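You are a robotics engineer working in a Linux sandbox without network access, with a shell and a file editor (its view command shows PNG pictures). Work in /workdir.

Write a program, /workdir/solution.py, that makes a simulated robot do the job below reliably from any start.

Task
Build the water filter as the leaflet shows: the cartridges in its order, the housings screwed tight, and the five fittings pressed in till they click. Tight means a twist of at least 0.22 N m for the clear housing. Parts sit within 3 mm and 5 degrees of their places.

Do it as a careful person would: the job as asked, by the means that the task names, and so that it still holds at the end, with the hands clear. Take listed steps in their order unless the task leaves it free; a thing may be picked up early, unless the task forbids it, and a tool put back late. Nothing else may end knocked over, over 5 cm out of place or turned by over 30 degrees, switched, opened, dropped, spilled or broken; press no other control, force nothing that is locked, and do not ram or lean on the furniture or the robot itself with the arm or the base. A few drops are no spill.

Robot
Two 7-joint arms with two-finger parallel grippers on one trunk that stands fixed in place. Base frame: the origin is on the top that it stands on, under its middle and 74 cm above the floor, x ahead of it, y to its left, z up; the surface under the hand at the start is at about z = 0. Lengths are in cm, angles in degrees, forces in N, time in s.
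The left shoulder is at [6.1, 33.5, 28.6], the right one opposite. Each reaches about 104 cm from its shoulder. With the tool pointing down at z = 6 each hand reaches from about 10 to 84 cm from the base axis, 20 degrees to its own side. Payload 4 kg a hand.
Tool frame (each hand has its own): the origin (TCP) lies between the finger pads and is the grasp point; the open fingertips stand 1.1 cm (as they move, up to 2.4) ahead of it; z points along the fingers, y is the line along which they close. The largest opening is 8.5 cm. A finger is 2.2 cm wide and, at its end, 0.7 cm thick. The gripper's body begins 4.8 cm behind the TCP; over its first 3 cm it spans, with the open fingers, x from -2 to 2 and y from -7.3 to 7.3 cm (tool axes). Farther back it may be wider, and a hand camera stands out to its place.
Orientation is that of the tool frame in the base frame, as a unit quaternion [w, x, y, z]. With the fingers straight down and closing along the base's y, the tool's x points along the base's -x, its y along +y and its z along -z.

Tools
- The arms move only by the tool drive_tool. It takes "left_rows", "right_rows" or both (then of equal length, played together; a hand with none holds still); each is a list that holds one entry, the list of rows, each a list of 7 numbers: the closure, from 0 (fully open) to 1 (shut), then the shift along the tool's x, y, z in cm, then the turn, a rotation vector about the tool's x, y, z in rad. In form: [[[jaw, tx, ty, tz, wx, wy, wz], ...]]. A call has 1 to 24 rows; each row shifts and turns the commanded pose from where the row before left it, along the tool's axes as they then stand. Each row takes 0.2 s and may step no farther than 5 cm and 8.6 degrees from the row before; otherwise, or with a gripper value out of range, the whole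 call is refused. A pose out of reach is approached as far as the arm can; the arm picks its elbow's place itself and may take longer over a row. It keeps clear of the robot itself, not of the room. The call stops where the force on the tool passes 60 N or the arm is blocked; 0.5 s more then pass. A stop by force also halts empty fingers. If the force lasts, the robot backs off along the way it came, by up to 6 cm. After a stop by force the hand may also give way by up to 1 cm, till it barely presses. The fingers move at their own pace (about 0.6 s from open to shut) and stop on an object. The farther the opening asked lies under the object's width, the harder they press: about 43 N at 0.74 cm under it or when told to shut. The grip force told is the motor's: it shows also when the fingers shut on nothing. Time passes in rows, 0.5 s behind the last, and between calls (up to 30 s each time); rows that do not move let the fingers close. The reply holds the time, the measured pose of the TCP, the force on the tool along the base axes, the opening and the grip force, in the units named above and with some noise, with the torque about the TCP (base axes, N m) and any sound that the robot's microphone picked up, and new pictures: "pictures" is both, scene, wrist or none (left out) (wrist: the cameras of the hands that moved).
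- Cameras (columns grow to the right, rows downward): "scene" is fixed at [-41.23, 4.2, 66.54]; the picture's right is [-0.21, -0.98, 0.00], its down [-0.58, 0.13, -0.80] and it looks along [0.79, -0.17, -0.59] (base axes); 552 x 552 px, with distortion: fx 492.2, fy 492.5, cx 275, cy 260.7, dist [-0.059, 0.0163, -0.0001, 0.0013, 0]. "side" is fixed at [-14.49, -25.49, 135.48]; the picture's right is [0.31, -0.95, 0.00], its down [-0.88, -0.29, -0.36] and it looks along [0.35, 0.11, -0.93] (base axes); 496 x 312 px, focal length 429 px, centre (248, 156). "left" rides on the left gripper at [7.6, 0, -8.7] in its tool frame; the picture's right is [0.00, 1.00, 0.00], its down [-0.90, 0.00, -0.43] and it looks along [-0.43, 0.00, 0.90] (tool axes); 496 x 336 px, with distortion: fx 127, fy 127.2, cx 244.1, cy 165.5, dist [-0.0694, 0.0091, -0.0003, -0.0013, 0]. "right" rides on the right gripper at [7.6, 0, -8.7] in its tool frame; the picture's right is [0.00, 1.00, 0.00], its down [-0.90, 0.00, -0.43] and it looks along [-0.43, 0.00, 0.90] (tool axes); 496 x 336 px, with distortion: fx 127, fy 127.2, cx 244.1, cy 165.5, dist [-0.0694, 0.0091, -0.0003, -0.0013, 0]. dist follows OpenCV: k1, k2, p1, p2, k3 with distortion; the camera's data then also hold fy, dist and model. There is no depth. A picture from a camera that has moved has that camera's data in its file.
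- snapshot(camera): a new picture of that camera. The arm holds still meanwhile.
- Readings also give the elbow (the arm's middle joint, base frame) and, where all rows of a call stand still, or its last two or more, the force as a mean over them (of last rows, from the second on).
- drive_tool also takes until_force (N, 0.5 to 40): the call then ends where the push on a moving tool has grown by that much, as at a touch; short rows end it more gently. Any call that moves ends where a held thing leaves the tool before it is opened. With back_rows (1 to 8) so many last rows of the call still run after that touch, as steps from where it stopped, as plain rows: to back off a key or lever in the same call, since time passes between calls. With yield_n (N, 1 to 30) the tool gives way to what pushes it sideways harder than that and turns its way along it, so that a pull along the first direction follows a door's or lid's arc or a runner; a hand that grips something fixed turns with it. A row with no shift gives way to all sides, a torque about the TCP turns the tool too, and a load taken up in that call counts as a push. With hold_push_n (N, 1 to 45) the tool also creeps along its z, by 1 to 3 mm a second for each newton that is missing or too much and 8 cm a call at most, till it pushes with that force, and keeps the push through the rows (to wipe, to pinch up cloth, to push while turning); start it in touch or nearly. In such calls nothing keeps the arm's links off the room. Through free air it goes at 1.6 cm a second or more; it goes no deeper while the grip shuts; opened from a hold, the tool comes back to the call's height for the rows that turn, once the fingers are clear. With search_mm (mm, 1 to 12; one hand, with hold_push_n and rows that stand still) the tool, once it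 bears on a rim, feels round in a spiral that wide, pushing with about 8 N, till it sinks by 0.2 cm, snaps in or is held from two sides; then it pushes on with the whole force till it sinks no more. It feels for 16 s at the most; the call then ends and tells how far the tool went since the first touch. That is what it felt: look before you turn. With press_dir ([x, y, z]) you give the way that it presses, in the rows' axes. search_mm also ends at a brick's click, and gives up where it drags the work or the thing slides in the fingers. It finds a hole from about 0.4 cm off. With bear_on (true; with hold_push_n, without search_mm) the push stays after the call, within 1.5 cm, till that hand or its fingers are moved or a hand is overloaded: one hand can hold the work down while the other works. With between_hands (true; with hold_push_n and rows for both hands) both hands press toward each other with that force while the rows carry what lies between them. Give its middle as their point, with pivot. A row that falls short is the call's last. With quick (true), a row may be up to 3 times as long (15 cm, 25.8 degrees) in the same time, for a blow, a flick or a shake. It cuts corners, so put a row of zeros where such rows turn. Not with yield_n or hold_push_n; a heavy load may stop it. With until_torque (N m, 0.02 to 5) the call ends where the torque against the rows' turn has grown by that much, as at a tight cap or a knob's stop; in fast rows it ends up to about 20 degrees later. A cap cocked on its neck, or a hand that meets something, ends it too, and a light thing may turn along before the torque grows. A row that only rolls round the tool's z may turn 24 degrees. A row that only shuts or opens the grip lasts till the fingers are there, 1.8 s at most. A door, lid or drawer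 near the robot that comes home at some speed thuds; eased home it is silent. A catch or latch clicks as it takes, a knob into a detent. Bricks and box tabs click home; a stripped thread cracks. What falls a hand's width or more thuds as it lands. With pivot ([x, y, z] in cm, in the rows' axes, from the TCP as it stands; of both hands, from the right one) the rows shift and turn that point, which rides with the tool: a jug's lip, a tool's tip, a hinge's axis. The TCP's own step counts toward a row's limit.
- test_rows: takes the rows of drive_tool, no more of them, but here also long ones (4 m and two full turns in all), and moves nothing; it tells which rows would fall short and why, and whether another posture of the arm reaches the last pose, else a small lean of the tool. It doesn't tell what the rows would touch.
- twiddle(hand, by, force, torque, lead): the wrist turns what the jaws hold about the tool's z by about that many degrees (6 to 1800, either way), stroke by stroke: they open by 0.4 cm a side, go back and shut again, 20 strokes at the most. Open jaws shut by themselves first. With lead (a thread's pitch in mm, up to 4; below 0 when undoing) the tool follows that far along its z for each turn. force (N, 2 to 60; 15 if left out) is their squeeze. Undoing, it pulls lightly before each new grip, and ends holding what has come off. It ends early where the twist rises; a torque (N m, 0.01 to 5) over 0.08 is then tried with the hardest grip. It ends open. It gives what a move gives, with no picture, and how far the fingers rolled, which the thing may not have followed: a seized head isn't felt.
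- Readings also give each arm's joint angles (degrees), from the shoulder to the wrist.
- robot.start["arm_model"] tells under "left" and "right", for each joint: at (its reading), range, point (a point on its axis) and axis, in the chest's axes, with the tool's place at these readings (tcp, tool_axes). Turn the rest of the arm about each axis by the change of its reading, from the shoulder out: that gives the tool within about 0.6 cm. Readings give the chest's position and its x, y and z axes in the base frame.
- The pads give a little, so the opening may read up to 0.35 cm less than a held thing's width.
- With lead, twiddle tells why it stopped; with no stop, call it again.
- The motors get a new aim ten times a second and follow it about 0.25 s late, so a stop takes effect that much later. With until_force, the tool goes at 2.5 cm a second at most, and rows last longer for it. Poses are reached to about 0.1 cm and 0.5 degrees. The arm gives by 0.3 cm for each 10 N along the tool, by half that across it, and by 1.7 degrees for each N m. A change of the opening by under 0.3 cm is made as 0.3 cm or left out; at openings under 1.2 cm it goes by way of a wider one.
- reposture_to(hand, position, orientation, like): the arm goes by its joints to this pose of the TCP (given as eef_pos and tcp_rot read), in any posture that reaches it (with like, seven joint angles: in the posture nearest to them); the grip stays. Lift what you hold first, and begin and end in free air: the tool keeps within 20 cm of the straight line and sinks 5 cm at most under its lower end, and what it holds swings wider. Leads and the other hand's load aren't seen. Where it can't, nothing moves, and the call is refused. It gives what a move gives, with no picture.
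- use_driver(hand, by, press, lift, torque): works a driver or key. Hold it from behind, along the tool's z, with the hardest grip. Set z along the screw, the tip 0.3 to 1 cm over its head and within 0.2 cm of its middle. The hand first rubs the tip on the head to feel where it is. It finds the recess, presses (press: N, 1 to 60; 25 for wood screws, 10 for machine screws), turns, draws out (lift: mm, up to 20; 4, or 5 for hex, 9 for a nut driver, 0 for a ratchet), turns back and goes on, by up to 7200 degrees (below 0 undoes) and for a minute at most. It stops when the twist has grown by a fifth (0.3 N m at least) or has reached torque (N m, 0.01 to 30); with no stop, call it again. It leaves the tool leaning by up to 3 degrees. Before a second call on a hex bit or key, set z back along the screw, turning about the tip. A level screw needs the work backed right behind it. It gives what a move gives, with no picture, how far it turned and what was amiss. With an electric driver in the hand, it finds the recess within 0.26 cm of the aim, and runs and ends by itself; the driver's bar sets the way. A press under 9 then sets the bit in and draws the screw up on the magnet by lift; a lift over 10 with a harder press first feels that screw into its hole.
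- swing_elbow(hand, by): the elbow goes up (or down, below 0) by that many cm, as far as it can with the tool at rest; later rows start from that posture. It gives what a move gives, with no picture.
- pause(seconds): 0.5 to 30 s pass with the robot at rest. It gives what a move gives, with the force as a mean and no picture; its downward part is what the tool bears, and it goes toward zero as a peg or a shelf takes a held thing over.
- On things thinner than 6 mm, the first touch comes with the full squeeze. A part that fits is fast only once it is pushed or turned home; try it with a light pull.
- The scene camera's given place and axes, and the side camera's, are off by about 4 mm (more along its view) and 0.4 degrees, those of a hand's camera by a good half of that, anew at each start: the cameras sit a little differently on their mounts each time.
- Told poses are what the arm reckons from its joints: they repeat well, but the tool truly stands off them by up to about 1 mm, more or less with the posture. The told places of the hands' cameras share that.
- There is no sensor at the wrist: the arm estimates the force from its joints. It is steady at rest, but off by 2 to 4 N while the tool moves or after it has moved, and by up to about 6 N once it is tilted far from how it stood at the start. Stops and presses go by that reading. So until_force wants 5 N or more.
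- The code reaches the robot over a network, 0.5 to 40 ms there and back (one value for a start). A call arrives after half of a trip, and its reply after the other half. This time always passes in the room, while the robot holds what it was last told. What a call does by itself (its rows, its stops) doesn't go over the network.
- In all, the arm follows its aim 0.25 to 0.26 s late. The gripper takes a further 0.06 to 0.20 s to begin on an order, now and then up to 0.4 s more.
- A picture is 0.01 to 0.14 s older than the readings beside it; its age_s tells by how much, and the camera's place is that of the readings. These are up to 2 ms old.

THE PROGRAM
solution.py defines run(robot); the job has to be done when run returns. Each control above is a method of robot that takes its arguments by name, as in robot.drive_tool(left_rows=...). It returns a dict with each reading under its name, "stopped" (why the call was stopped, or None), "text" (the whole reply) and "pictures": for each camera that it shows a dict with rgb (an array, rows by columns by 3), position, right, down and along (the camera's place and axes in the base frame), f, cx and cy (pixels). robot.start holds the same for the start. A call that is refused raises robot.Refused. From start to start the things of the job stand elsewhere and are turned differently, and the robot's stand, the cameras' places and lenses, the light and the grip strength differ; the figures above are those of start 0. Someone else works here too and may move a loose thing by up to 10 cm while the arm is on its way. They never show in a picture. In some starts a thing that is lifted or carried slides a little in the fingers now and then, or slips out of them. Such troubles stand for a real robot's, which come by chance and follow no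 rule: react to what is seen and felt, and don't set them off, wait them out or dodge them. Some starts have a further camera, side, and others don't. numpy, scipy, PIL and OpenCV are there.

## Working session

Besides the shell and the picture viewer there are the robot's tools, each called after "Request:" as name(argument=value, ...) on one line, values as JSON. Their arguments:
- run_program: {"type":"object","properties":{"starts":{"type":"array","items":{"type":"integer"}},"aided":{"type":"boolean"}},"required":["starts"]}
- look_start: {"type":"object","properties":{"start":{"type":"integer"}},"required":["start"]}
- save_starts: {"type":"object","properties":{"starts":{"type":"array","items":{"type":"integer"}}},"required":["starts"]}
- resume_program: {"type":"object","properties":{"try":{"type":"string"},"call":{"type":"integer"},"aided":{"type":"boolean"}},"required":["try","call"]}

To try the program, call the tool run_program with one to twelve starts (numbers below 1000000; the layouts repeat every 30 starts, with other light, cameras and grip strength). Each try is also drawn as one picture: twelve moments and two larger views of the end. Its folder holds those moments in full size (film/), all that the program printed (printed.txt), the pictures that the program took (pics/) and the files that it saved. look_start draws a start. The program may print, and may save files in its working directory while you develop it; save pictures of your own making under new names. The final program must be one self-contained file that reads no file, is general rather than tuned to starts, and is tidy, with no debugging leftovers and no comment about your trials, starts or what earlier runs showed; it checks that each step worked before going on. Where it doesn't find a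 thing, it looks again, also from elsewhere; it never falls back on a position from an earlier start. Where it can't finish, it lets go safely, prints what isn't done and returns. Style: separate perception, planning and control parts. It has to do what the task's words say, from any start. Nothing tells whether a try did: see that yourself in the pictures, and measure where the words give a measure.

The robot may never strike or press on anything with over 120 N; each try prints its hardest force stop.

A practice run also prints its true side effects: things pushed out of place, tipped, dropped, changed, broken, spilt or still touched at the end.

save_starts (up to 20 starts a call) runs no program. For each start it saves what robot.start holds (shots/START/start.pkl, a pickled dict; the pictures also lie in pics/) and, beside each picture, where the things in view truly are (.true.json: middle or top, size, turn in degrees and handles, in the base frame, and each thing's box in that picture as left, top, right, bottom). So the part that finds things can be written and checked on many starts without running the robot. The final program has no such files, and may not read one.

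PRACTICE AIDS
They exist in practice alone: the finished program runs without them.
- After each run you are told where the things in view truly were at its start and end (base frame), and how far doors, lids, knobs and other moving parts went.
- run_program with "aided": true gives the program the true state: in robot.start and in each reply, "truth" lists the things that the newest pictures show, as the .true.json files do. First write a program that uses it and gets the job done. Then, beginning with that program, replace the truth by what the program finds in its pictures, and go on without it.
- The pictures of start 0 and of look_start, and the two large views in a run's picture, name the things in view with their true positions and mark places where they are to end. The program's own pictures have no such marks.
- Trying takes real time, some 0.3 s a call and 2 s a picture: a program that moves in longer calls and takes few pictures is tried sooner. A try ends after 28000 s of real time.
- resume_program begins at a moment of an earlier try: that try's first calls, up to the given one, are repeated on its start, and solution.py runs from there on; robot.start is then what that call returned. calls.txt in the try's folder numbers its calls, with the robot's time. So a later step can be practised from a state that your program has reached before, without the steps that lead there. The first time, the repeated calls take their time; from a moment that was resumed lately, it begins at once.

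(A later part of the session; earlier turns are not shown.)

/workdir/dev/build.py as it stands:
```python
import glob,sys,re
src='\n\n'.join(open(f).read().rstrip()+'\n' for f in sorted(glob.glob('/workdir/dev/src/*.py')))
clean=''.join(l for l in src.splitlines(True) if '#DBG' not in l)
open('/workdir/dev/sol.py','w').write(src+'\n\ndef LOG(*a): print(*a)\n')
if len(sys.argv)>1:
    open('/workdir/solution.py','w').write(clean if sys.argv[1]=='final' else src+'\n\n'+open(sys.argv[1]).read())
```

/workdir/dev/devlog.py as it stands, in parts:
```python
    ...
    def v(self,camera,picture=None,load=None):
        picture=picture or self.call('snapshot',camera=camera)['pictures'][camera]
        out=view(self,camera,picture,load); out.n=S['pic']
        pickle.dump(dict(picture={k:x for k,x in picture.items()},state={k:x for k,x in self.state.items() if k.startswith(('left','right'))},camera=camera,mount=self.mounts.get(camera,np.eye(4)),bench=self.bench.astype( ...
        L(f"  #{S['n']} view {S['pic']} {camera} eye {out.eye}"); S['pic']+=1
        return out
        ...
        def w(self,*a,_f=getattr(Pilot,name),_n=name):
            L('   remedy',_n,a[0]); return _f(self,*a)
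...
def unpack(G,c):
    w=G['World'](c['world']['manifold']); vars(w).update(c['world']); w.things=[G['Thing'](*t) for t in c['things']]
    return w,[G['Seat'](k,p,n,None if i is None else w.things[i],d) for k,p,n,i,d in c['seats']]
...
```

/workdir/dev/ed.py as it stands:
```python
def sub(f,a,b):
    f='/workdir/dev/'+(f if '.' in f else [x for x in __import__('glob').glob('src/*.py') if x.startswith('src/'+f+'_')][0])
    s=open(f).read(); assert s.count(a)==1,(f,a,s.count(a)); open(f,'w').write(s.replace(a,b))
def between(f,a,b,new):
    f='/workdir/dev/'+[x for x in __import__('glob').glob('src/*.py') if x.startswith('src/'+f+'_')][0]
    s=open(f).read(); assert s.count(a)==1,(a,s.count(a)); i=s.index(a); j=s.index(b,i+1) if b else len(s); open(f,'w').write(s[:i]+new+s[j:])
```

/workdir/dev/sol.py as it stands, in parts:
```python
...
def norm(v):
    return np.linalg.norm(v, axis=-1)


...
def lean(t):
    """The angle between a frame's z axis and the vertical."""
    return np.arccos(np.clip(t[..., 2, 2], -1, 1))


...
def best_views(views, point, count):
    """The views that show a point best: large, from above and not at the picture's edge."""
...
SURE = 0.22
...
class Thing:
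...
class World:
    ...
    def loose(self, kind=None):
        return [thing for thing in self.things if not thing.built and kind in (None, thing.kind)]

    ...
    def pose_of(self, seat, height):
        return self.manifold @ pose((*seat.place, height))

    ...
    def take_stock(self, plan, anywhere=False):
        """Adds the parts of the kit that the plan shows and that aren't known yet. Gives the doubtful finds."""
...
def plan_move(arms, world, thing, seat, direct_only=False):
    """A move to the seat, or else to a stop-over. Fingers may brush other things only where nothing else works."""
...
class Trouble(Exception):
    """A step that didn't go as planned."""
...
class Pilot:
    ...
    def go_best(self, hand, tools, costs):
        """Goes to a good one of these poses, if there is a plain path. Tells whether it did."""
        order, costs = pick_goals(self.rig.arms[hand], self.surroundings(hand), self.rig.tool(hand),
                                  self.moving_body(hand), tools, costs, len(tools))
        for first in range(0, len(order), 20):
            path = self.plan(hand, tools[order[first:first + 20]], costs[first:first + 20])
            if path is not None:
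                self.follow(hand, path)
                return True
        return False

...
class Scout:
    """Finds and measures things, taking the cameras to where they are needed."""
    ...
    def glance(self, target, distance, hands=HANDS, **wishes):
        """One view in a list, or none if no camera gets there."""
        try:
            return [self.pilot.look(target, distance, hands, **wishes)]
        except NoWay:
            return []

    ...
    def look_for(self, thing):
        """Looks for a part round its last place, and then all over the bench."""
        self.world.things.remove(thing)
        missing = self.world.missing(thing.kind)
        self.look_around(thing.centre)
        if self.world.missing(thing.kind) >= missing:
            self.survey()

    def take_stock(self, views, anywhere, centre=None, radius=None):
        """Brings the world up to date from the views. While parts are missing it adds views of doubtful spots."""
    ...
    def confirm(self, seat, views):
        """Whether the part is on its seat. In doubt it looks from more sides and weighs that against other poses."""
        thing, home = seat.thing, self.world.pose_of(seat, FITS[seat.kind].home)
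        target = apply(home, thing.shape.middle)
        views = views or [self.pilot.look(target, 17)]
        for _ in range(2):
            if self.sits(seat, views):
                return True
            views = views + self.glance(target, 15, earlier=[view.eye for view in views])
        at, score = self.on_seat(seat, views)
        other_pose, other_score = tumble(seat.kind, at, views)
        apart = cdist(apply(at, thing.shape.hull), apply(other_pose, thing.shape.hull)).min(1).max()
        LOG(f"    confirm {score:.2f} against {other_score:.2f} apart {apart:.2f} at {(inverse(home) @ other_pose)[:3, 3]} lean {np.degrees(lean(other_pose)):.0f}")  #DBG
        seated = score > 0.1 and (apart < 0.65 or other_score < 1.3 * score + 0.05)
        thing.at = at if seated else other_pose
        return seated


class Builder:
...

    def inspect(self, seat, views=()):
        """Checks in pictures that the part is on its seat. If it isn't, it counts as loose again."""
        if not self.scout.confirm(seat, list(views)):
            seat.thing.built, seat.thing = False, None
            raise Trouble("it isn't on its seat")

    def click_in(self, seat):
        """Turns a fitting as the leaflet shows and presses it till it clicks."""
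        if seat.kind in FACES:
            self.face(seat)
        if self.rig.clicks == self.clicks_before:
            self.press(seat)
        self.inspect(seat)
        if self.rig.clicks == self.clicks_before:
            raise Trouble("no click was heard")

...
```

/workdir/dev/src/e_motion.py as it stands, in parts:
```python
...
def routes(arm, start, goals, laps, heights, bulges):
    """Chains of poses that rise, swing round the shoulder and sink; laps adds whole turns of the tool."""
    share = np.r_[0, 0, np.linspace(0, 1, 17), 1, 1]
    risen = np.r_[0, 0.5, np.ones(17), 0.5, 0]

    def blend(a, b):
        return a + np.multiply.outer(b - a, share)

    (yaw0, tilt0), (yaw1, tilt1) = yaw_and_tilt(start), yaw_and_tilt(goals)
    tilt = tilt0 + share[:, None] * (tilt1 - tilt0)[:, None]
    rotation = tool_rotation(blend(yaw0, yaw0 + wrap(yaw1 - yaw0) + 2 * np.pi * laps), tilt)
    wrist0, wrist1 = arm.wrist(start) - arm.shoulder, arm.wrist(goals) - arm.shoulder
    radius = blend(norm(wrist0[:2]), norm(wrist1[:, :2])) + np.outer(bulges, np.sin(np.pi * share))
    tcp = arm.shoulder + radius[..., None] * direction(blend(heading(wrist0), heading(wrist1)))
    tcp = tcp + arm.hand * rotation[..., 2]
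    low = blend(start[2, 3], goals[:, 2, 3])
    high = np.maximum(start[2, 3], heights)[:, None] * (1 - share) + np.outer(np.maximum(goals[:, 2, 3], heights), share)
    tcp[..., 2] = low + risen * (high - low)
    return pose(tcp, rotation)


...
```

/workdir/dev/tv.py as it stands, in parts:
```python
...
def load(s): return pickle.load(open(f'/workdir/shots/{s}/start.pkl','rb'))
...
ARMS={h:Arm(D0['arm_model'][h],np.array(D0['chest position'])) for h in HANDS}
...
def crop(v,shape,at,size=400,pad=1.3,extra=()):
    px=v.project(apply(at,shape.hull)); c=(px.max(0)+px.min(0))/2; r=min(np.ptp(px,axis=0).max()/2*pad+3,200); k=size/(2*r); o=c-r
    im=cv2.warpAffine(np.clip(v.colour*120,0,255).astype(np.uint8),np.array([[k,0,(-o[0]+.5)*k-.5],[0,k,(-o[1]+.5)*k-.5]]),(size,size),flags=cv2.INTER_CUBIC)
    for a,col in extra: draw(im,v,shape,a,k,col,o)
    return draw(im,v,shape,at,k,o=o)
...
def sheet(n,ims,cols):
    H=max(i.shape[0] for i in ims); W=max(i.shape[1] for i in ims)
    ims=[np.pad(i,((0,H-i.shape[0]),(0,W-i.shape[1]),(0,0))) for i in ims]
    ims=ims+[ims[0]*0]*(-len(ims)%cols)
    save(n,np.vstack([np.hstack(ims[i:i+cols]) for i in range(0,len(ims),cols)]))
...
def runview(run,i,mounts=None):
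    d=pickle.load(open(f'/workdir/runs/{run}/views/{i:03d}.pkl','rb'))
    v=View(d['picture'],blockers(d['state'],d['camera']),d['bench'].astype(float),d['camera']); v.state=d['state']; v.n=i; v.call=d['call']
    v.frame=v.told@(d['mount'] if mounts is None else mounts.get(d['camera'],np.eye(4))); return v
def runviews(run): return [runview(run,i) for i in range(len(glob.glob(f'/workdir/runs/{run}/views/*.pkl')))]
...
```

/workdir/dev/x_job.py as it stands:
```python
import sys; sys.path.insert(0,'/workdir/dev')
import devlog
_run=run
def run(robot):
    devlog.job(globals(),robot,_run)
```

```bash
cd /workdir/dev; python3 - <<'P'
from ed import *
sub('e','''    high = np.maximum(start[2, 3], heights)[:, None] * (1 - share) + np.outer(np.maximum(goals[:, 2, 3], heights), share)
''','''    high = np.outer(np.maximum(start[2, 3], heights), 1 - share) + np.outer(np.maximum(goals[:, 2, 3], heights), share)
''')
P
sed -n 140,152p src/e_motion.py; python3 build.py; grep -n "PRINT\|inspect seal\|released" ../runs/023_start2/log.txt ../runs/023_start0/log.txt ../runs/024_start0/log.txt | cut -c9-150 | head -40
```

```text
    (yaw0, tilt0), (yaw1, tilt1) = yaw_and_tilt(start), yaw_and_tilt(goals)
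    tilt = tilt0 + share[:, None] * (tilt1 - tilt0)[:, None]
    rotation = tool_rotation(blend(yaw0, yaw0 + wrap(yaw1 - yaw0) + 2 * np.pi * laps), tilt)
    wrist0, wrist1 = arm.wrist(start) - arm.shoulder, arm.wrist(goals) - arm.shoulder
    radius = blend(norm(wrist0[:2]), norm(wrist1[:, :2])) + np.outer(bulges, np.sin(np.pi * share))
    tcp = arm.shoulder + radius[..., None] * direction(blend(heading(wrist0), heading(wrist1)))
    tcp = tcp + arm.hand * rotation[..., 2]
    low = blend(start[2, 3], goals[:, 2, 3])
    high = np.outer(np.maximum(start[2, 3], heights), 1 - share) + np.outer(np.maximum(goals[:, 2, 3], heights), share)
    tcp[..., 2] = low + risen * (high - low)
    return pose(tcp, rotation)

023_start2/log.txt:162:    inspect seal score 0.26 off [-0.03  0.04  0.  ] lean 0.0
023_start2/log.txt:248:    inspect seal score 0.30 off [-0.03  0.02  0.  ] lean 0.0
023_start2/log.txt:266:PRINT the seal of socket 3: the part slipped as it was lifted
023_start2/log.txt:291:PRINT the seal of socket 3: the left arm was stopped on its way: stopped in row 2 (left hand): the held thing left the 
023_start2/log.txt:368:PRINT the seal of socket 3: it can't be found
023_start2/log.txt:427:PRINT the seal of socket 3: it can't be found
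023_start2/log.txt:496:PRINT the seal of socket 3: it can't be found
023_start2/log.txt:553:PRINT the seal of socket 3: the part is no longer where it was
023_start2/log.txt:619:PRINT the seal of socket 3: it can't be found
023_start2/log.txt:676:PRINT the seal of socket 3: the right arm was stopped on its way: stopped in row 20 (right hand): the arm was blocked (
023_start2/log.txt:742:PRINT the seal of socket 3: it can't be found
023_start2/log.txt:809:PRINT the seal of socket 3: it can't be found
023_start2/log.txt:877:PRINT the seal of socket 3: it can't be found
023_start2/log.txt:943:PRINT the seal of socket 3: it can't be found
023_start2/log.txt:944:PRINT Stopped: the seal of socket 3 could not be put in.
023_start2/log.txt:945:PRINT Not done: the seal of socket 3, the tube of socket 1, the tube of socket 2, the tube of socket 3, the white cartr
023_start0/log.txt:149:    inspect seal score 0.31 off [ 0.08 -0.01  0.  ] lean 0.0
023_start0/log.txt:232:    inspect seal score 0.16 off [-0.6   0.12  0.  ] lean 0.0
023_start0/log.txt:237:    inspect seal score 0.15 off [-0.21 -0.24  0.  ] lean 0.0
023_start0/log.txt:241:PRINT the seal of socket 2: it isn't on its seat
023_start0/log.txt:249:PRINT the seal of socket 2: no grip is free
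023_start0/log.txt:352:    inspect seal score 0.23 off [-0.01  0.44  0.  ] lean 0.0
023_start0/log.txt:357:    inspect seal score 0.13 off [0.03 0.41 0.  ] lean 0.0
023_start0/log.txt:361:PRINT the seal of socket 2: it isn't on its seat
023_start0/log.txt:457:    inspect seal score 0.24 off [ 0.03 -0.04  0.  ] lean 0.0
023_start0/log.txt:480:PRINT the seal of socket 3: the part is no longer where it was
023_start0/log.txt:540:PRINT the seal of socket 3: it can't be found
023_start0/log.txt:590:PRINT the seal of socket 3: it can't be found
023_start0/log.txt:640:PRINT the seal of socket 3: it can't be found
023_start0/log.txt:701:PRINT the seal of socket 3: it can't be found
023_start0/log.txt:757:PRINT the seal of socket 3: it can't be found
023_start0/log.txt:814:PRINT the seal of socket 3: it can't be found
023_start0/log.txt:864:PRINT the seal of socket 3: it can't be found
023_start0/log.txt:919:PRINT the seal of socket 3: it can't be found
023_start0/log.txt:970:PRINT the seal of socket 3: it can't be found
023_start0/log.txt:1006:PRINT the seal of socket 3: the left arm was stopped on its way: stopped in row 7 (left hand): the arm was blocked (fo
023_start0/log.txt:1061:PRINT the seal of socket 3: it can't be found
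023_start0/log.txt:1062:PRINT Stopped: the seal of socket 3 could not be put in.
023_start0/log.txt:1063:PRINT Not done: the seal of socket 3, the tube of socket 1, the tube of socket 2, the tube of socket 3, the white cart
024_start0/log.txt:110:    released [0.07 0.01 4.24] lean 5 support 0.86
```

```bash
cd /workdir/dev; cat > t30.py <<'P'
from tv import *
import devlog,sys
run=sys.argv[1]; ck=sys.argv[2]; a,b=int(sys.argv[3]),int(sys.argv[4]); kind=sys.argv[5]
c=pickle.load(open(sorted(glob.glob(f'/workdir/runs/{run}/ckpt/{ck}_*'))[0],'rb')); w,seats=devlog.unpack(vars(sol),c)
vs=[v for v in runviews(run) if a<=v.call<=b]; print([v.n for v in vs])
for t in w.loose(kind)[:1]: w.things.remove(t); print('was',t.centre)
class R: arms=ARMS
sc=Scout(R(),None,w); sc.glance=lambda *a,**k:[]
t=time.time(); n=len(w.things); sc.take_stock(vs,True); print(time.time()-t,[(t.kind,t.centre,np.degrees(lean(t.at))) for t in w.things[n:]])
ims=[crop(v,t.shape,t.at,300) for t in w.things[n:] for v in best_views(vs,t.centre,3)]
if ims: sheet('a',ims,3)
P
grep -n "view\|PRINT" ../runs/023_start2/log.txt | sed -n '28,62p' | cut -c1-90 | tr '\n' ';' | sed 's/  */ /g; s/eye \[[^]]*\]//g'; ls ../runs/023_start2/ckpt
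```

```text
169: #97 view 27 left ;173: #99 view 28 left ;184: #106 view 29 left ;187: #108 view 30 left ;192: #110 view 31 left ;246: #142 view 32 left ;253: #145 view 33 left ;257: #147 view 34 left ;266:PRINT the seal of socket 3: the part slipped as it was lifted;270: #155 view 35 left ;273: #157 view 36 left ;277: #159 view 37 left ;281: #161 view 38 left ;291:PRINT the seal of socket 3: the left arm was stopped on its way: stopped in row 2 (lef;295: #170 view 39 left ;298: #172 view 40 left ;302: #174 view 41 left ;305: #176 view 42 left ;308: #178 view 43 right ;313: #181 view 44 left ;316: #183 view 45 left ;319: #185 view 46 left ;327: #188 view 47 left ;336: #192 view 48 left ;339: #194 view 49 left ;342: #196 view 50 left ;346: #198 view 51 left ;349: #200 view 52 left ;352: #202 view 53 right ;355: #204 view 54 right ;358: #206 view 55 left ;361: #208 view 56 right ;364: #210 view 57 left ;367: #212 view 58 left ;368:PRINT the seal of socket 3: it can't be found;00_89.5_31.7.pkl
01_153.9_-7.5.pkl
02_218.6_25.5.pkl
```

```bash
cd /workdir/dev; python3 t30.py 023_start2 02 170 212 seal
```

```text
[39, 40, 41, 42, 43, 44, 45, 46, 47, 48, 49, 50, 51, 52, 53, 54, 55, 56, 57, 58]
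was [36.43 32.89  1.85]
    manifold support 0.59 moved [-0.01  0.04] 0.05
    tumble seal 0.67 at [28.92 30.86  2.51] lean 45
30.875965356826782 [('seal', array([28.92, 30.86,  2.51]), np.float64(45.33587202575523))]
```

View /workdir/v/a.png

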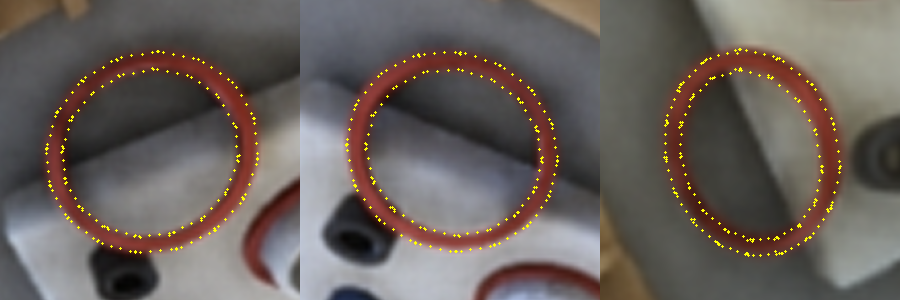

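```bash
cd /workdir/dev; cat >> t30.py <<'P'
for t in w.things[n:]:
    s=[s for s in seats if s.kind==kind and not s.thing][0]; m=plan_move(ARMS,w,t,s); print(m and (m.hand,m.costs[:3],m.stopover is not None,(t.at@m.tools[0])[:3,2:].T))
P
python3 t30.py 023_start2 02 170 178 seal; cat > t31.py <<'P'
from tv import *
import devlog,sys
run='024_start0'
c=pickle.load(open(sorted(glob.glob(f'/workdir/runs/{run}/ckpt/03_*'))[0],'rb')); w,seats=devlog.unpack(vars(sol),c)
vs=[runview(run,i) for i in (34,35)]
sc=Scout(None,None,w); sc.glance=lambda *a,**k:[]
s=min(seats[:3],key=lambda s:norm(w.pose_of(s,0.)[:2,3]-[32.6,-14.1])); s.thing=s.thing or Thing('seal',w.pose_of(s,4.4))
t=time.time(); print(sc.confirm(s,vs),time.time()-t)
sheet('a',[crop(v,s.thing.shape,s.thing.at,300) for v in vs],2)
P
python3 t31.py
```

```text
[39, 40, 41, 42, 43]
was [36.43 32.89  1.85]
    manifold support 0.59 moved [0.01 0.02] 0.09
    tumble seal 0.69 at [28.9  30.84  2.51] lean 45
18.903447151184082 [('seal', array([28.9 , 30.84,  2.51]), np.float64(45.37861959126239))]
('left', array([5.51, 5.62, 6.19]), False, array([[-0.71, -0.01, -0.7 ],
       [30.41, 28.23,  4.22]]))
    manifold support 0.68 moved [-0.07 -0.  ] -0.14
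    inspect seal score 0.21 off [-0.28 -0.04  0.  ] lean 0.0
    manifold support 0.68 moved [0. 0.] -0.00
    inspect seal score 0.21 off [-0.28 -0.03  0.  ] lean 0.0
    manifold support 0.68 moved [0. 0.] -0.00
    inspect seal score 0.22 off [-0.28 -0.04  0.  ] lean 0.0
    confirm 0.22 against 0.64 apart 2.04 at [-0.01 -0.31  1.12] lean 19
False 3.9343225955963135
```

```bash
cd /workdir/dev; python3 - <<'P'
from ed import *
between('j','    def inspect(self','    def click_in','''    def inspect(self, seat, views=()):
        """Checks in pictures that the part is on its seat. If it isn't, it counts as loose again."""
        thing, axis = seat.thing, self.world.pose_of(seat, 0.0)[:2, 3]
        seated, seen = self.scout.confirm(seat, list(views))
        if seated:
            return
        if seen and norm(thing.at[:2, 3] - axis) < 0.8 and not plan_move(self.rig.arms, self.world, thing, seat):
            raise Trouble("it sits askew")
        seat.thing, thing.built = None, False
        if not seen:
            self.scout.look_for(thing)
        raise Trouble("it isn't on its seat")

''')
sub('i','''"""Whether the part is on its seat. In doubt it looks from more sides and weighs that against other poses."""''','''"""Whether the part is on its seat, and whether it is seen at all. In doubt other poses are weighed too."""''')
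sub('i','''                return True
            views = views + self.glance(target, 15''','''                return True, True
            views = views + self.glance(target, 15''')
sub('i','''        return seated
''','''        return seated, seated or other_score > SURE
''')
P
echo '{"rounds":8,"goon":1,"loud":0}' > opts.json; python3 build.py x_job.py; ./dd 2 9
```

```text
[hou [44, -20] r5>[46, -22]U] CLE [hou [17, -32] l8>[38, 58]U] [hou [4, -17] l9>[13, -17]U] [plu [42, 23] l10>[47, -19]] DET plu6 [con [31, 6] r4>[48, -24]] con7 tap11 L2 calls [613, 141] t 859 
[hou [28, -27] l4>[21, -20]U] RAI [hou [13, -4] l8>[13, -15]U] DET REP [hou [9, 12] r12>[13, -15]U] hou11 [plu [49, 21] l9>[36, 62]] RAI RAI plu6 [con [36, 30] l3>[38, 63]] tap15 L9 calls [610, 144] t 856 
```

Request:
run_program(starts=[12,13,14,15,16,17,18,19,20,21,22,23])

```text
start 12: the program ran to its end; ended at 1805 s after 1067 calls; force stops 0; side effects: none; picture: runs/028_start12/film.png
truly, at the start (base frame, cm): red seal middle [41.2, 38.3, 1.9], turned -98.0 degrees; core tube middle [15.9, 35.1, 5.6], turned -83.0 degrees; white cartridge middle [34.6, 49.4, 3.6], turned -91.0 degrees; grey collar middle [10.1, 8.0, 0.6], turned -74.0 degrees; red seal middle [39.9, 29.4, 1.9], turned -98.0 degrees; core tube middle [21.0, 35.7, 5.6], turned -83.0 degrees; black cartridge middle [54.9, 45.4, 3.6], turned 107.0 degrees; grey collar middle [36.1, 2.8, 0.6], turned 1.0 degrees; red seal middle [38.7, 20.4, 1.9], turned -98.0 degrees; core tube middle [26.2, 36.4, 5.6], turned -83.0 degrees; orange cartridge middle [14.2, 26.1, 3.6], turned 56.0 degrees; grey collar middle [41.5, -28.8, 0.6], turned -174.0 degrees; clear housing middle [6.8, -15.1, 2.9],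 turned 67.0 degrees; clear housing middle [35.8, -21.5, 5.5], turned -89.0 degrees; clear housing middle [26.1, -32.1, 2.9], turned 111.0 degrees; pressure gauge middle [54.7, -13.6, 1.8], turned -37.0 degrees
truly, at the end (base frame, cm): red seal middle [28.5, 20.8, 3.0], turned -79.0 degrees; core tube middle [28.1, 3.1, 7.2], turned 151.0 degrees; white cartridge middle [28.4, 20.7, 6.4], turned -137.0 degrees; grey collar middle [28.3, 12.0, 10.6], turned -93.0 degrees; red seal middle [28.2, 3.1, 3.0], turned -44.0 degrees; core tube middle [28.3, 11.9, 7.2], turned -76.0 degrees; black cartridge middle [28.3, 11.9, 6.4], turned 29.0 degrees; grey collar middle [28.2, 3.1, 10.6], turned -17.0 degrees; red seal middle [28.3, 11.9, 3.0], turned -59.0 degrees; core tube middle [28.3, 20.8, 7.2], turned -148.0 degrees; orange cartridge middle [28.2, 3.1, 6.4], turned 43.0 degrees; grey collar middle [28.4, 20.8, 10.6], turned -144.0 degrees; clear housing middle [28.1, 3.2, 8.8], turned -81.0 degrees; clear housing middle [28.4, 20.8, 8.8], turned 105.0 degrees; clear housing middle [28.3, 12.0, 8.8], turned -54.0 degrees; pressure gauge middle [30.4, 27.7, 4.8], turned -91.0 degrees
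[1061] The filter is built.

start 13: the program ran to its end; ended at 1346 s after 792 calls; force stops 0; side effects: filter drain is still touched; picture: runs/028_start13/film.png
truly, at the start (base frame, cm): red seal middle [28.0, 10.5, 1.9], turned -43.0 degrees; core tube middle [13.3, -0.1, 5.6], turned -44.0 degrees; white cartridge middle [2.3, -14.5, 3.6], turned 23.0 degrees; grey collar middle [46.3, -49.9, 0.6], turned -114.0 degrees; red seal middle [34.6, 4.3, 1.9], turned -43.0 degrees; core tube middle [16.9, 3.6, 5.6], turned -44.0 degrees; black cartridge middle [9.9, 7.0, 3.6], turned 177.0 degrees; grey collar middle [36.9, -33.9, 0.6], turned 167.0 degrees; red seal middle [41.2, -1.8, 1.9], turned -43.0 degrees; core tube middle [20.4, 7.4, 5.6], turned -44.0 degrees; orange cartridge middle [-4.7, 7.2, 3.6], turned -13.0 degrees; grey collar middle [25.8, -26.2, 0.6], turned -39.0 degrees; clear housing middle [38.9, -44.6, 2.9], turned 24.0 degrees; clear housing middle [69.4, -40.7, 2.9], turned -104.0 degrees; clear housing middle [54.6, -57.2, 2.9], turned 178.0 degrees; pressure gauge middle [55.6, -29.4, 1.8], turned -92.0 degrees
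truly, at the end (base frame, cm): red seal middle [39.0, -20.1, 3.0], turned -81.0 degrees; core tube middle [39.1, -20.2, 7.2], turned 19.0 degrees; white cartridge middle [26.6, -7.7, 6.4], turned -29.0 degrees; grey collar middle [39.1, -20.1, 10.6], turned -87.0 degrees; red seal middle [26.6, -7.6, 3.0], turned -153.0 degrees; core tube middle [26.6, -7.7, 7.2], turned -14.0 degrees; black cartridge middle [32.9, -13.8, 6.4], turned 145.0 degrees; grey collar middle [32.8, -13.9, 10.6], turned 155.0 degrees; red seal middle [32.8, -13.9, 3.0], turned -25.0 degrees; core tube middle [32.9, -13.9, 7.2], turned -40.0 degrees; orange cartridge middle [39.1, -20.2, 6.4], turned 38.0 degrees; grey collar middle [26.7, -7.7, 10.6], turned -90.0 degrees; clear housing middle [26.6, -7.7, 8.8], turned 144.0 degrees; clear housing middle [32.8, -13.9, 8.8], turned 83.0 degrees; clear housing middle [39.0, -20.1, 8.8], turned -61.0 degrees; pressure gauge middle [55.6, -29.4, 1.8], turned -92.0 degrees
[784] Stopped: reposture_to was refused: it found no way there; nothing moved.

start 14: the program ran to its end; ended at 2353 s after 1338 calls; force stops 0; side effects: none; picture: runs/028_start14/film.png
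truly, at the start (base frame, cm): red seal middle [43.3, 38.2, 1.9], turned -85.0 degrees; core tube middle [22.1, 39.2, 5.6], turned -93.0 degrees; white cartridge middle [39.9, 53.5, 3.6], turned 2.0 degrees; grey collar middle [7.9, 10.6, 0.6], turned -51.0 degrees; red seal middle [44.1, 29.2, 1.9], turned -85.0 degrees; core tube middle [27.3, 39.0, 5.6], turned -93.0 degrees; black cartridge middle [10.1, 19.0, 3.6], turned -152.0 degrees; grey collar middle [15.3, -30.4, 0.6], turned -13.0 degrees; red seal middle [44.8, 20.3, 1.9], turned -85.0 degrees; core tube middle [32.5, 38.7, 5.6], turned -93.0 degrees; orange cartridge middle [51.5, 55.0, 3.6], turned -28.0 degrees; grey collar middle [39.9, -31.1, 0.6], turned 126.0 degrees; clear housing middle [9.1, -8.4, 2.9], turned 93.0 degrees; clear housing middle [33.8, -20.9, 2.9], turned -92.0 degrees; clear housing middle [15.2, -21.0, 2.9], turned 153.0 degrees; pressure gauge middle [34.8, -11.4, 1.8], turned -162.0 degrees
truly, at the end (base frame, cm): red seal middle [35.0, 12.1, 3.1], turned -66.0 degrees; core tube middle [31.8, 4.0, 7.2], turned -93.0 degrees; white cartridge middle [38.2, 20.4, 6.4], turned -90.0 degrees; grey collar middle [35.0, 12.2, 10.6], turned -164.0 degrees; red seal middle [31.9, 3.9, 3.0], turned -133.0 degrees; core tube middle [35.0, 12.2, 7.2], turned -158.0 degrees; black cartridge middle [35.1, 12.2, 6.4], turned -96.0 degrees; grey collar middle [31.8, 4.0, 10.6], turned -37.0 degrees; red seal middle [38.2, 20.4, 3.1], turned -102.0 degrees; core tube middle [38.2, 20.4, 7.2], turned -142.0 degrees; orange cartridge middle [31.8, 3.9, 6.4], turned -155.0 degrees; grey collar middle [38.1, 20.4, 10.6], turned 176.0 degrees; clear housing middle [38.3, 20.3, 9.5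], turned 170.0 degrees; clear housing middle [35.0, 12.1, 8.8], turned -100.0 degrees; clear housing middle [31.8, 3.9, 8.8], turned -64.0 degrees; pressure gauge middle [42.6, 26.1, 4.8], turned -112.0 degrees

start 15: the program ran to its end; ended at 1502 s after 1029 calls; force stops 0; side effects: none; picture: runs/028_start15/film.png
truly, at the start (base frame, cm): red seal middle [37.0, 37.9, 1.9], turned -88.0 degrees; core tube middle [17.6, 38.6, 5.6], turned -95.0 degrees; white cartridge middle [46.3, 41.1, 3.6], turned 133.0 degrees; grey collar middle [10.3, 4.3, 0.6], turned -152.0 degrees; red seal middle [37.2, 28.9, 1.9], turned -88.0 degrees; core tube middle [22.7, 38.1, 5.6], turned -95.0 degrees; black cartridge middle [30.3, 48.2, 3.6], turned 69.0 degrees; grey collar middle [25.0, -26.1, 0.6], turned -33.0 degrees; red seal middle [37.5, 19.9, 1.9], turned -88.0 degrees; core tube middle [27.9, 37.6, 5.6], turned -95.0 degrees; orange cartridge middle [41.8, 55.3, 3.6], turned 4.0 degrees; grey collar middle [9.2, 10.6, 0.6], turned 91.0 degrees; clear housing middle [6.4, -16.0, 2.9], turned -130.0 degrees; clear housing middle [19.5, -22.6, 2.9], turned -81.0 degrees; clear housing middle [35.3, -28.1, 2.9], turned -160.0 degrees; pressure gauge middle [42.4, 8.2, 1.8], turned 60.0 degrees
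truly, at the end (base frame, cm): red seal middle [23.3, 12.0, 3.1], turned -58.0 degrees; core tube middle [23.3, 3.2, 7.2], turned -43.0 degrees; white cartridge middle [23.3, 20.7, 6.4], turned 19.0 degrees; grey collar middle [23.3, 3.2, 10.6], turned -156.0 degrees; red seal middle [23.3, 3.1, 3.1], turned -130.0 degrees; core tube middle [23.3, 12.0, 7.2], turned -63.0 degrees; black cartridge middle [23.2, 12.0, 6.4], turned 75.0 degrees; grey collar middle [23.3, 12.0, 10.6], turned 95.0 degrees; red seal middle [23.3, 20.8, 3.1], turned -124.0 degrees; core tube middle [23.3, 20.8, 7.2], turned -162.0 degrees; orange cartridge middle [23.2, 3.3, 6.4], turned 62.0 degrees; grey collar middle [23.3, 20.8, 10.6], turned 133.0 degrees; clear housing middle [6.4, -16.0, 2.9], turned -130.0 degrees; clear housing middle [19.5, -22.6, 2.9], turned -81.0 degrees; clear housing middle [35.3, -28.1, 2.9], turned -160.0 degrees; pressure gauge middle [25.2, 27.8, 4.8], turned -93.0 degrees

start 16: the program ran to its end; ended at 1678 s after 1131 calls; force stops 0; side effects: filter cartridge0 on the floor; picture: runs/028_start16/film.png
truly, at the start (base frame, cm): red seal middle [45.8, 50.0, 1.9], turned -95.0 degrees; core tube middle [24.9, 52.6, 5.6], turned -109.0 degrees; white cartridge middle [45.9, 57.7, 3.6], turned 72.0 degrees; grey collar middle [35.0, -22.5, 0.6], turned -162.0 degrees; red seal middle [45.1, 41.0, 1.9], turned -95.0 degrees; core tube middle [29.8, 50.9, 5.6], turned -109.0 degrees; black cartridge middle [15.0, 45.3, 3.6], turned 134.0 degrees; grey collar middle [37.3, 23.3, 0.6], turned 69.0 degrees; red seal middle [44.4, 32.0, 1.9], turned -95.0 degrees; core tube middle [34.8, 49.2, 5.6], turned -109.0 degrees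; orange cartridge middle [28.1, 60.0, 3.6], turned 67.0 degrees; grey collar middle [34.2, -7.1, 0.6], turned 123.0 degrees; clear housing middle [21.7, -27.4, 2.9], turned 74.0 degrees; clear housing middle [3.7, 17.3, 2.9], turned 75.0 degrees; clear housing middle [24.0, -8.1, 2.9], turned 73.0 degrees; pressure gauge middle [44.9, -10.8, 1.8], turned 89.0 degrees
truly, at the end (base frame, cm): red seal middle [28.4, 30.8, 3.2], turned -107.0 degrees; core tube middle [28.5, 30.7, 7.2], turned 123.0 degrees; white cartridge middle [56.1, 69.7, -72.1], turned -171.0 degrees; grey collar middle [28.3, 21.9, 10.6], turned -80.0 degrees; red seal middle [28.1, 13.2, 3.1], turned 148.0 degrees; core tube middle [28.3, 21.9, 7.2], turned -151.0 degrees; black cartridge middle [28.3, 21.9, 6.4], turned 139.0 degrees; grey collar middle [37.3, 23.3, 0.6], turned 69.0 degrees; red seal middle [28.4, 22.0, 3.0], turned -77.0 degrees; core tube middle [28.3, 13.2, 7.2], turned 140.0 degrees; orange cartridge middle [28.3, 13.2, 6.4], turned 73.0 degrees; grey collar middle [28.2, 13.1, 10.6], turned 139.0 degrees; clear housing middle [13.2, -19.6, 5.5], turned 13.0 degrees; clear housing middle [28.3, 22.0, 8.8], turned -18.0 degrees; clear housing middle [19.8, -12.8, 2.9], turned -26.0 degrees; pressure gauge middle [30.5, 37.7, 4.8], turned -89.0 degrees

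start 17: the program ran to its end; ended at 1762 s after 1010 calls; force stops 0; side effects: none; picture: runs/028_start17/film.png
truly, at the start (base frame, cm): red seal middle [43.0, 6.5, 1.9], turned -90.0 degrees; core tube middle [14.0, 6.7, 5.6], turned -67.0 degrees; white cartridge middle [43.4, 19.1, 3.6], turned 80.0 degrees; grey collar middle [49.4, -32.3, 0.6], turned -67.0 degrees; red seal middle [43.0, -2.5, 1.9], turned -90.0 degrees; core tube middle [18.8, 8.7, 5.6], turned -67.0 degrees; black cartridge middle [41.8, 32.0, 3.6], turned -115.0 degrees; grey collar middle [33.2, -47.2, 0.6], turned 74.0 degrees; red seal middle [43.0, -11.5, 1.9], turned -90.0 degrees; core tube middle [23.6, 10.7, 5.6], turned -67.0 degrees; orange cartridge middle [29.2, 19.0, 3.6], turned 144.0 degrees; grey collar middle [15.3, -44.1, 0.6], turned 155.0 degrees; clear housing middle [15.2, -63.2, 2.9], turned 45.0 degrees; clear housing middle [50.9, -55.8, 2.9], turned 176.0 degrees; clear housing middle [4.0, -45.1, 2.9], turned -178.0 degrees; pressure gauge middle [14.5, -31.7, 1.8], turned -141.0 degrees
truly, at the end (base frame, cm): red seal middle [27.7, -9.2, 3.0], turned -108.0 degrees; core tube middle [27.7, -9.3, 7.2], turned -26.0 degrees; white cartridge middle [27.7, -9.3, 6.4], turned -10.0 degrees; grey collar middle [27.9, -18.1, 10.6], turned -121.0 degrees; red seal middle [28.1, -26.8, 3.0], turned -108.0 degrees; core tube middle [28.1, -26.8, 7.2], turned 78.0 degrees; black cartridge middle [27.9, -18.0, 6.4], turned 168.0 degrees; grey collar middle [27.7, -9.3, 10.6], turned 155.0 degrees; red seal middle [27.9, -18.0, 3.0], turned -64.0 degrees; core tube middle [27.9, -18.0, 7.2], turned -18.0 degrees; orange cartridge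 middle [28.0, -26.8, 6.4], turned 151.0 degrees; grey collar middle [28.1, -26.9, 10.6], turned -152.0 degrees; clear housing middle [27.7, -9.2, 8.8], turned 86.0 degrees; clear housing middle [27.9, -18.0, 8.8], turned 173.0 degrees; clear housing middle [28.0, -26.8, 8.8], turned 112.0 degrees; pressure gauge middle [29.5, -2.2, 4.8], turned -87.0 degrees

start 18: the program ran to its end; ended at 1459 s after 944 calls; force stops 0; side effects: none; picture: runs/028_start18/film.png
truly, at the start (base frame, cm): red seal middle [44.5, 51.6, 1.9], turned -96.0 degrees; core tube middle [23.3, 45.8, 5.6], turned -94.0 degrees; white cartridge middle [4.1, 44.7, 3.6], turned 123.0 degrees; grey collar middle [12.8, 11.6, 0.6], turned -75.0 degrees; red seal middle [43.7, 42.7, 1.9], turned -96.0 degrees; core tube middle [28.5, 45.5, 5.6], turned -94.0 degrees; black cartridge middle [21.3, 57.2, 3.6], turned 71.0 degrees; grey collar middle [8.6, 20.5, 0.6], turned -39.0 degrees; red seal middle [42.8, 33.7, 1.9], turned -96.0 degrees; core tube middle [33.7, 45.2, 5.6], turned -94.0 degrees; orange cartridge middle [29.4, 56.6, 3.6], turned 9.0 degrees; grey collar middle [34.7, -27.3, 0.6], turned -104.0 degrees; clear housing middle [14.9, -22.5, 2.9], turned -66.0 degrees; clear housing middle [35.4, -3.2, 2.9], turned -17.0 degrees; clear housing middle [14.0, -9.3, 2.9], turned -6.0 degrees; pressure gauge middle [36.6, 20.2, 1.8], turned -104.0 degrees
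truly, at the end (base frame, cm): red seal middle [28.5, 30.6, 3.0], turned 42.0 degrees; core tube middle [28.5, 13.1, 7.2], turned -100.0 degrees; white cartridge middle [28.5, 30.7, 6.4], turned 81.0 degrees; grey collar middle [28.5, 21.9, 10.6], turned -69.0 degrees; red seal middle [28.5, 13.2, 3.0], turned -17.0 degrees; core tube middle [28.5, 22.0, 7.2], turned -154.0 degrees; black cartridge middle [28.6, 22.0, 6.4], turned 4.0 degrees; red seal middle [28.5, 22.0, 3.0], turned 144.0 degrees; core tube middle [28.5, 30.7, 7.2], turned -65.0 degrees; orange cartridge middle [28.6, 13.1, 6.4], turned -33.0 degrees; grey collar middle [28.5, 30.6, 10.6], turned -3.0 degrees; clear housing middle [28.5, 30.7, 8.8], turned -166.0 degrees; clear housing middle [28.5, 13.1, 8.8], turned -92.0 degrees; clear housing middle [28.5, 21.9, 8.8], turned 151.0 degrees; pressure gauge middle [30.4, 37.7, 4.8], turned -91.0 degrees; blue hose connector middle [25.0, 37.7, 5.4], turned -5.0 degrees
[944] The filter is built.

start 19: the program ran to its end; ended at 1363 s after 789 calls; force stops 0; side effects: filter drain is still touched; picture: runs/028_start19/film.png
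truly, at the start (base frame, cm): red seal middle [40.9, 32.2, 1.9], turned -88.0 degrees; core tube middle [17.1, 28.1, 5.6], turned -99.0 degrees; white cartridge middle [13.7, 13.7, 3.6], turned -68.0 degrees; grey collar middle [34.5, -28.2, 0.6], turned -109.0 degrees; red seal middle [41.3, 23.2, 1.9], turned -88.0 degrees; core tube middle [22.2, 27.3, 5.6], turned -99.0 degrees; black cartridge middle [18.1, 43.7, 3.6], turned -13.0 degrees; grey collar middle [26.3, -24.8, 0.6], turned -130.0 degrees; red seal middle [41.6, 14.2, 1.9], turned -88.0 degrees; core tube middle [27.4, 26.5, 5.6], turned -99.0 degrees; orange cartridge middle [15.2, 7.3, 3.6], turned 164.0 degrees; grey collar middle [50.4, -26.2, 0.6], turned -37.0 degrees; clear housing middle [5.4, -14.5, 2.9], turned 146.0 degrees; clear housing middle [23.3, -42.7, 2.9], turned -106.0 degrees; clear housing middle [43.1, -42.4, 2.9], turned 94.0 degrees; pressure gauge middle [49.2, -11.9, 1.8], turned -70.0 degrees
truly, at the end (base frame, cm): red seal middle [28.5, 1.7, 3.0], turned -58.0 degrees; core tube middle [28.4, -7.1, 7.2], turned -46.0 degrees; white cartridge middle [28.6, 10.6, 6.4], turned -147.0 degrees; grey collar middle [28.4, 1.8, 10.6], turned -64.0 degrees; red seal middle [38.0, 11.2, 1.1], turned 30.0 degrees; core tube middle [28.4, 1.8, 7.2], turned -135.0 degrees; black cartridge middle [28.5, 1.8, 6.4], turned -8.0 degrees; grey collar middle [28.5, 10.5, 10.6], turned -111.0 degrees; red seal middle [28.5, 10.5, 3.0], turned 13.0 degrees; core tube middle [28.6, 10.5, 7.2], turned -80.0 degrees; orange cartridge middle [28.4, -7.2, 6.4], turned 73.0 degrees; grey collar middle [28.4, -7.2, 10.6], turned 16.0 degrees; clear housing middle [28.4, -7.1, 8.8],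 turned -84.0 degrees; clear housing middle [28.5, 1.7, 8.8], turned 156.0 degrees; clear housing middle [28.5, 10.5, 8.8], turned 171.0 degrees; pressure gauge middle [49.2, -11.9, 1.8], turned -70.0 degrees
[781] Stopped: reposture_to was refused: it found no way there; nothing moved.

start 20: the program ran to its end; ended at 1634 s after 971 calls; force stops 0; side effects: none; picture: runs/028_start20/film.png
truly, at the start (base frame, cm): red seal middle [41.2, 36.9, 1.9], turned -89.0 degrees; core tube middle [23.0, 38.1, 5.6], turned -102.0 degrees; white cartridge middle [36.0, 48.1, 3.6], turned -21.0 degrees; grey collar middle [10.3, 7.4, 0.6], turned 8.0 degrees; red seal middle [41.4, 27.9, 1.9], turned -89.0 degrees; core tube middle [28.1, 37.0, 5.6], turned -102.0 degrees; black cartridge middle [18.1, 47.5, 3.6], turned 139.0 degrees; grey collar middle [13.0, 17.4, 0.6], turned -156.0 degrees; red seal middle [41.6, 18.9, 1.9], turned -89.0 degrees; core tube middle [33.2, 35.9, 5.6], turned -102.0 degrees; orange cartridge middle [57.7, 37.6, 3.6], turned -157.0 degrees; grey collar middle [52.3, -14.4, 0.6], turned 9.0 degrees; clear housing middle [51.0, -23.6, 2.9], turned -83.0 degrees; clear housing middle [25.9, -11.2, 2.9], turned 179.0 degrees; clear housing middle [30.2, -25.5, 2.9], turned 161.0 degrees; pressure gauge middle [37.8, 10.6, 1.8], turned -150.0 degrees
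truly, at the end (base frame, cm): red seal middle [28.3, 12.1, 3.0], turned -94.0 degrees; core tube middle [28.5, 3.2, 7.2], turned 164.0 degrees; white cartridge middle [28.3, 20.9, 6.4], turned 10.0 degrees; grey collar middle [28.4, 12.1, 10.6], turned 27.0 degrees; red seal middle [28.4, 3.3, 3.0], turned -77.0 degrees; core tube middle [28.4, 12.0, 7.2], turned -97.0 degrees; black cartridge middle [28.4, 12.0, 6.4], turned 62.0 degrees; grey collar middle [28.3, 20.8, 10.6], turned -160.0 degrees; red seal middle [28.2, 20.9, 3.0], turned -160.0 degrees; core tube middle [28.3, 20.8, 7.2], turned -116.0 degrees; orange cartridge middle [28.5, 3.2, 6.4], turned 150.0 degrees; grey collar middle [28.4, 3.2, 10.6], turned 4.0 degrees; clear housing middle [28.2, 20.8, 8.8], turned -157.0 degrees; clear housing middle [28.4, 3.2, 8.8], turned 147.0 degrees; clear housing middle [28.3, 12.0, 8.8], turned 6.0 degrees; pressure gauge middle [30.1, 27.8, 4.8], turned -91.0 degrees
[971] The filter is built.

start 21: the program ran to its end; ended at 1601 s after 992 calls; force stops 0; side effects: none; picture: runs/028_start21/film.png
truly, at the start (base frame, cm): red seal middle [44.2, 29.2, 1.9], turned -94.0 degrees; core tube middle [25.2, 31.5, 5.6], turned -100.0 degrees; white cartridge middle [18.0, 29.0, 3.6], turned -79.0 degrees; grey collar middle [32.0, -41.6, 0.6], turned 158.0 degrees; red seal middle [43.6, 20.2, 1.9], turned -94.0 degrees; core tube middle [30.3, 30.6, 5.6], turned -100.0 degrees; black cartridge middle [33.3, 43.8, 3.6], turned 153.0 degrees; grey collar middle [42.0, -30.9, 0.6], turned 150.0 degrees; red seal middle [43.0, 11.3, 1.9], turned -94.0 degrees; core tube middle [35.5, 29.7, 5.6], turned -100.0 degrees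; orange cartridge middle [40.3, 38.5, 3.6], turned -94.0 degrees; grey collar middle [16.3, -14.3, 0.6], turned 86.0 degrees; clear housing middle [17.8, -26.9, 2.9], turned -165.0 degrees; clear housing middle [58.6, -23.2, 2.9], turned -98.0 degrees; clear housing middle [40.4, -46.1, 2.9], turned 88.0 degrees; pressure gauge middle [12.4, 6.3, 1.8], turned 146.0 degrees
truly, at the end (base frame, cm): red seal middle [28.4, -6.9, 3.0], turned -154.0 degrees; core tube middle [28.5, 1.9, 7.2], turned -60.0 degrees; white cartridge middle [28.5, 10.7, 6.4], turned -112.0 degrees; grey collar middle [28.3, -6.8, 10.6], turned 166.0 degrees; red seal middle [28.4, 2.0, 3.1], turned -115.0 degrees; core tube middle [28.4, -6.8, 7.2], turned -48.0 degrees; black cartridge middle [28.5, 2.0, 6.4], turned 63.0 degrees; grey collar middle [28.4, 1.9, 10.6], turned -180.0 degrees; red seal middle [28.4, 10.7, 3.0], turned -76.0 degrees; core tube middle [28.4, 10.7, 7.2], turned -143.0 degrees; orange cartridge middle [28.4, -6.8, 6.4], turned -106.0 degrees; grey collar middle [28.5, 10.7, 10.6], turned 67.0 degrees; clear housing middle [28.4, -6.8, 8.8], turned -35.0 degrees; clear housing middle [28.4, 2.0, 8.8], turned -55.0 degrees; clear housing middle [28.4, 10.8, 8.8], turned -77.0 degrees; pressure gauge middle [30.3, 17.8, 4.8], turned -91.0 degrees
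[992] The filter is built.

start 22: the program ran to its end; ended at 1679 s after 1014 calls; force stops 0; side effects: none; picture: runs/028_start22/film.png
truly, at the start (base frame, cm): red seal middle [41.6, 28.3, 1.9], turned -93.0 degrees; core tube middle [20.8, 25.5, 5.6], turned -84.0 degrees; white cartridge middle [13.8, 18.6, 3.6], turned 108.0 degrees; grey collar middle [26.4, -44.0, 0.6], turned 68.0 degrees; red seal middle [41.2, 19.3, 1.9], turned -93.0 degrees; core tube middle [25.9, 26.1, 5.6], turned -84.0 degrees; black cartridge middle [34.7, 36.4, 3.6], turned 63.0 degrees; grey collar middle [31.6, -27.1, 0.6], turned -13.0 degrees; red seal middle [40.8, 10.3, 1.9], turned -93.0 degrees; core tube middle [31.1, 26.6, 5.6], turned -84.0 degrees; orange cartridge middle [21.6, 41.6, 3.6], turned -173.0 degrees; grey collar middle [17.1, -18.9, 0.6], turned -52.0 degrees; clear housing middle [20.7, -28.4, 2.9], turned -10.0 degrees; clear housing middle [12.5, -4.8, 2.9], turned 63.0 degrees; clear housing middle [41.0, -44.6, 2.9], turned -152.0 degrees; pressure gauge middle [49.2, -10.6, 1.8], turned 54.0 degrees
truly, at the end (base frame, cm): red seal middle [28.6, -7.0, 3.0], turned -105.0 degrees; core tube middle [28.5, 1.7, 7.2], turned -115.0 degrees; white cartridge middle [28.4, 10.5, 6.4], turned 43.0 degrees; grey collar middle [28.6, -7.0, 10.6], turned 111.0 degrees; red seal middle [28.5, 1.7, 3.0], turned -99.0 degrees; core tube middle [28.6, -7.1, 7.2], turned -77.0 degrees; black cartridge middle [28.5, 1.7, 6.4], turned -27.0 degrees; grey collar middle [28.5, 1.8, 10.6], turned 41.0 degrees; red seal middle [28.4, 10.5, 3.0], turned -78.0 degrees; core tube middle [28.4, 10.5, 7.2], turned -71.0 degrees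; orange cartridge middle [28.6, -7.1, 6.4], turned -166.0 degrees; grey collar middle [28.4, 10.5, 10.6], turned 54.0 degrees; clear housing middle [28.4, 10.5, 8.8], turned -28.0 degrees; clear housing middle [28.6, -7.1, 8.8], turned 18.0 degrees; clear housing middle [28.5, 1.7, 8.8], turned 161.0 degrees; pressure gauge middle [30.2, 17.6, 4.8], turned -86.0 degrees
[1014] The filter is built.

start 23: the program ran to its end; ended at 1451 s after 905 calls; force stops 0; side effects: none; picture: runs/028_start23/film.png
truly, at the start (base frame, cm): red seal middle [46.0, 24.4, 1.9], turned -95.0 degrees; core tube middle [23.9, 25.4, 5.6], turned -79.0 degrees; white cartridge middle [48.7, 34.2, 3.6], turned 60.0 degrees; grey collar middle [12.6, -24.3, 0.6], turned 50.0 degrees; red seal middle [45.2, 15.4, 1.9], turned -95.0 degrees; core tube middle [29.0, 26.5, 5.6], turned -79.0 degrees; black cartridge middle [34.2, 46.2, 3.6], turned -169.0 degrees; grey collar middle [12.3, -6.5, 0.6], turned 49.0 degrees; red seal middle [44.5, 6.5, 1.9], turned -95.0 degrees; core tube middle [34.1, 27.5, 5.6], turned -79.0 degrees; orange cartridge middle [16.1, 13.2, 3.6], turned 154.0 degrees; grey collar middle [36.7, -0.6, 0.6], turned 108.0 degrees; clear housing middle [29.4, -27.9, 2.9], turned 175.0 degrees; clear housing middle [44.3, -37.8, 2.9], turned -151.0 degrees; clear housing middle [21.3, -44.4, 2.9], turned -115.0 degrees; pressure gauge middle [49.0, -14.9, 1.8], turned -92.0 degrees
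truly, at the end (base frame, cm): red seal middle [28.0, -6.8, 3.0], turned 179.0 degrees; core tube middle [28.6, 2.0, 7.2], turned -121.0 degrees; white cartridge middle [29.1, 10.8, 6.4], turned 46.0 degrees; grey collar middle [28.0, -6.7, 10.6], turned 28.0 degrees; red seal middle [29.1, 10.8, 3.0], turned -51.0 degrees; core tube middle [28.0, -6.7, 7.2], turned -135.0 degrees; black cartridge middle [28.6, 2.0, 6.4], turned -132.0 degrees; grey collar middle [29.1, 10.8, 10.6], turned 65.0 degrees; red seal middle [28.5, 2.1, 3.0], turned -62.0 degrees; core tube middle [29.1, 10.8, 7.2], turned -174.0 degrees; orange cartridge middle [28.0, -6.7, 6.4], turned -179.0 degrees; grey collar middle [28.6, 1.9, 10.6], turned 123.0 degrees; clear housing middle [28.0, -6.8, 8.8], turned 35.0 degrees; clear housing middle [28.5, 2.0, 8.8], turned -118.0 degrees; clear housing middle [29.1, 10.8, 8.8], turned -123.0 degrees; pressure gauge middle [31.4, 17.7, 4.8], turned -97.0 degrees
[905] The filter is built.
```

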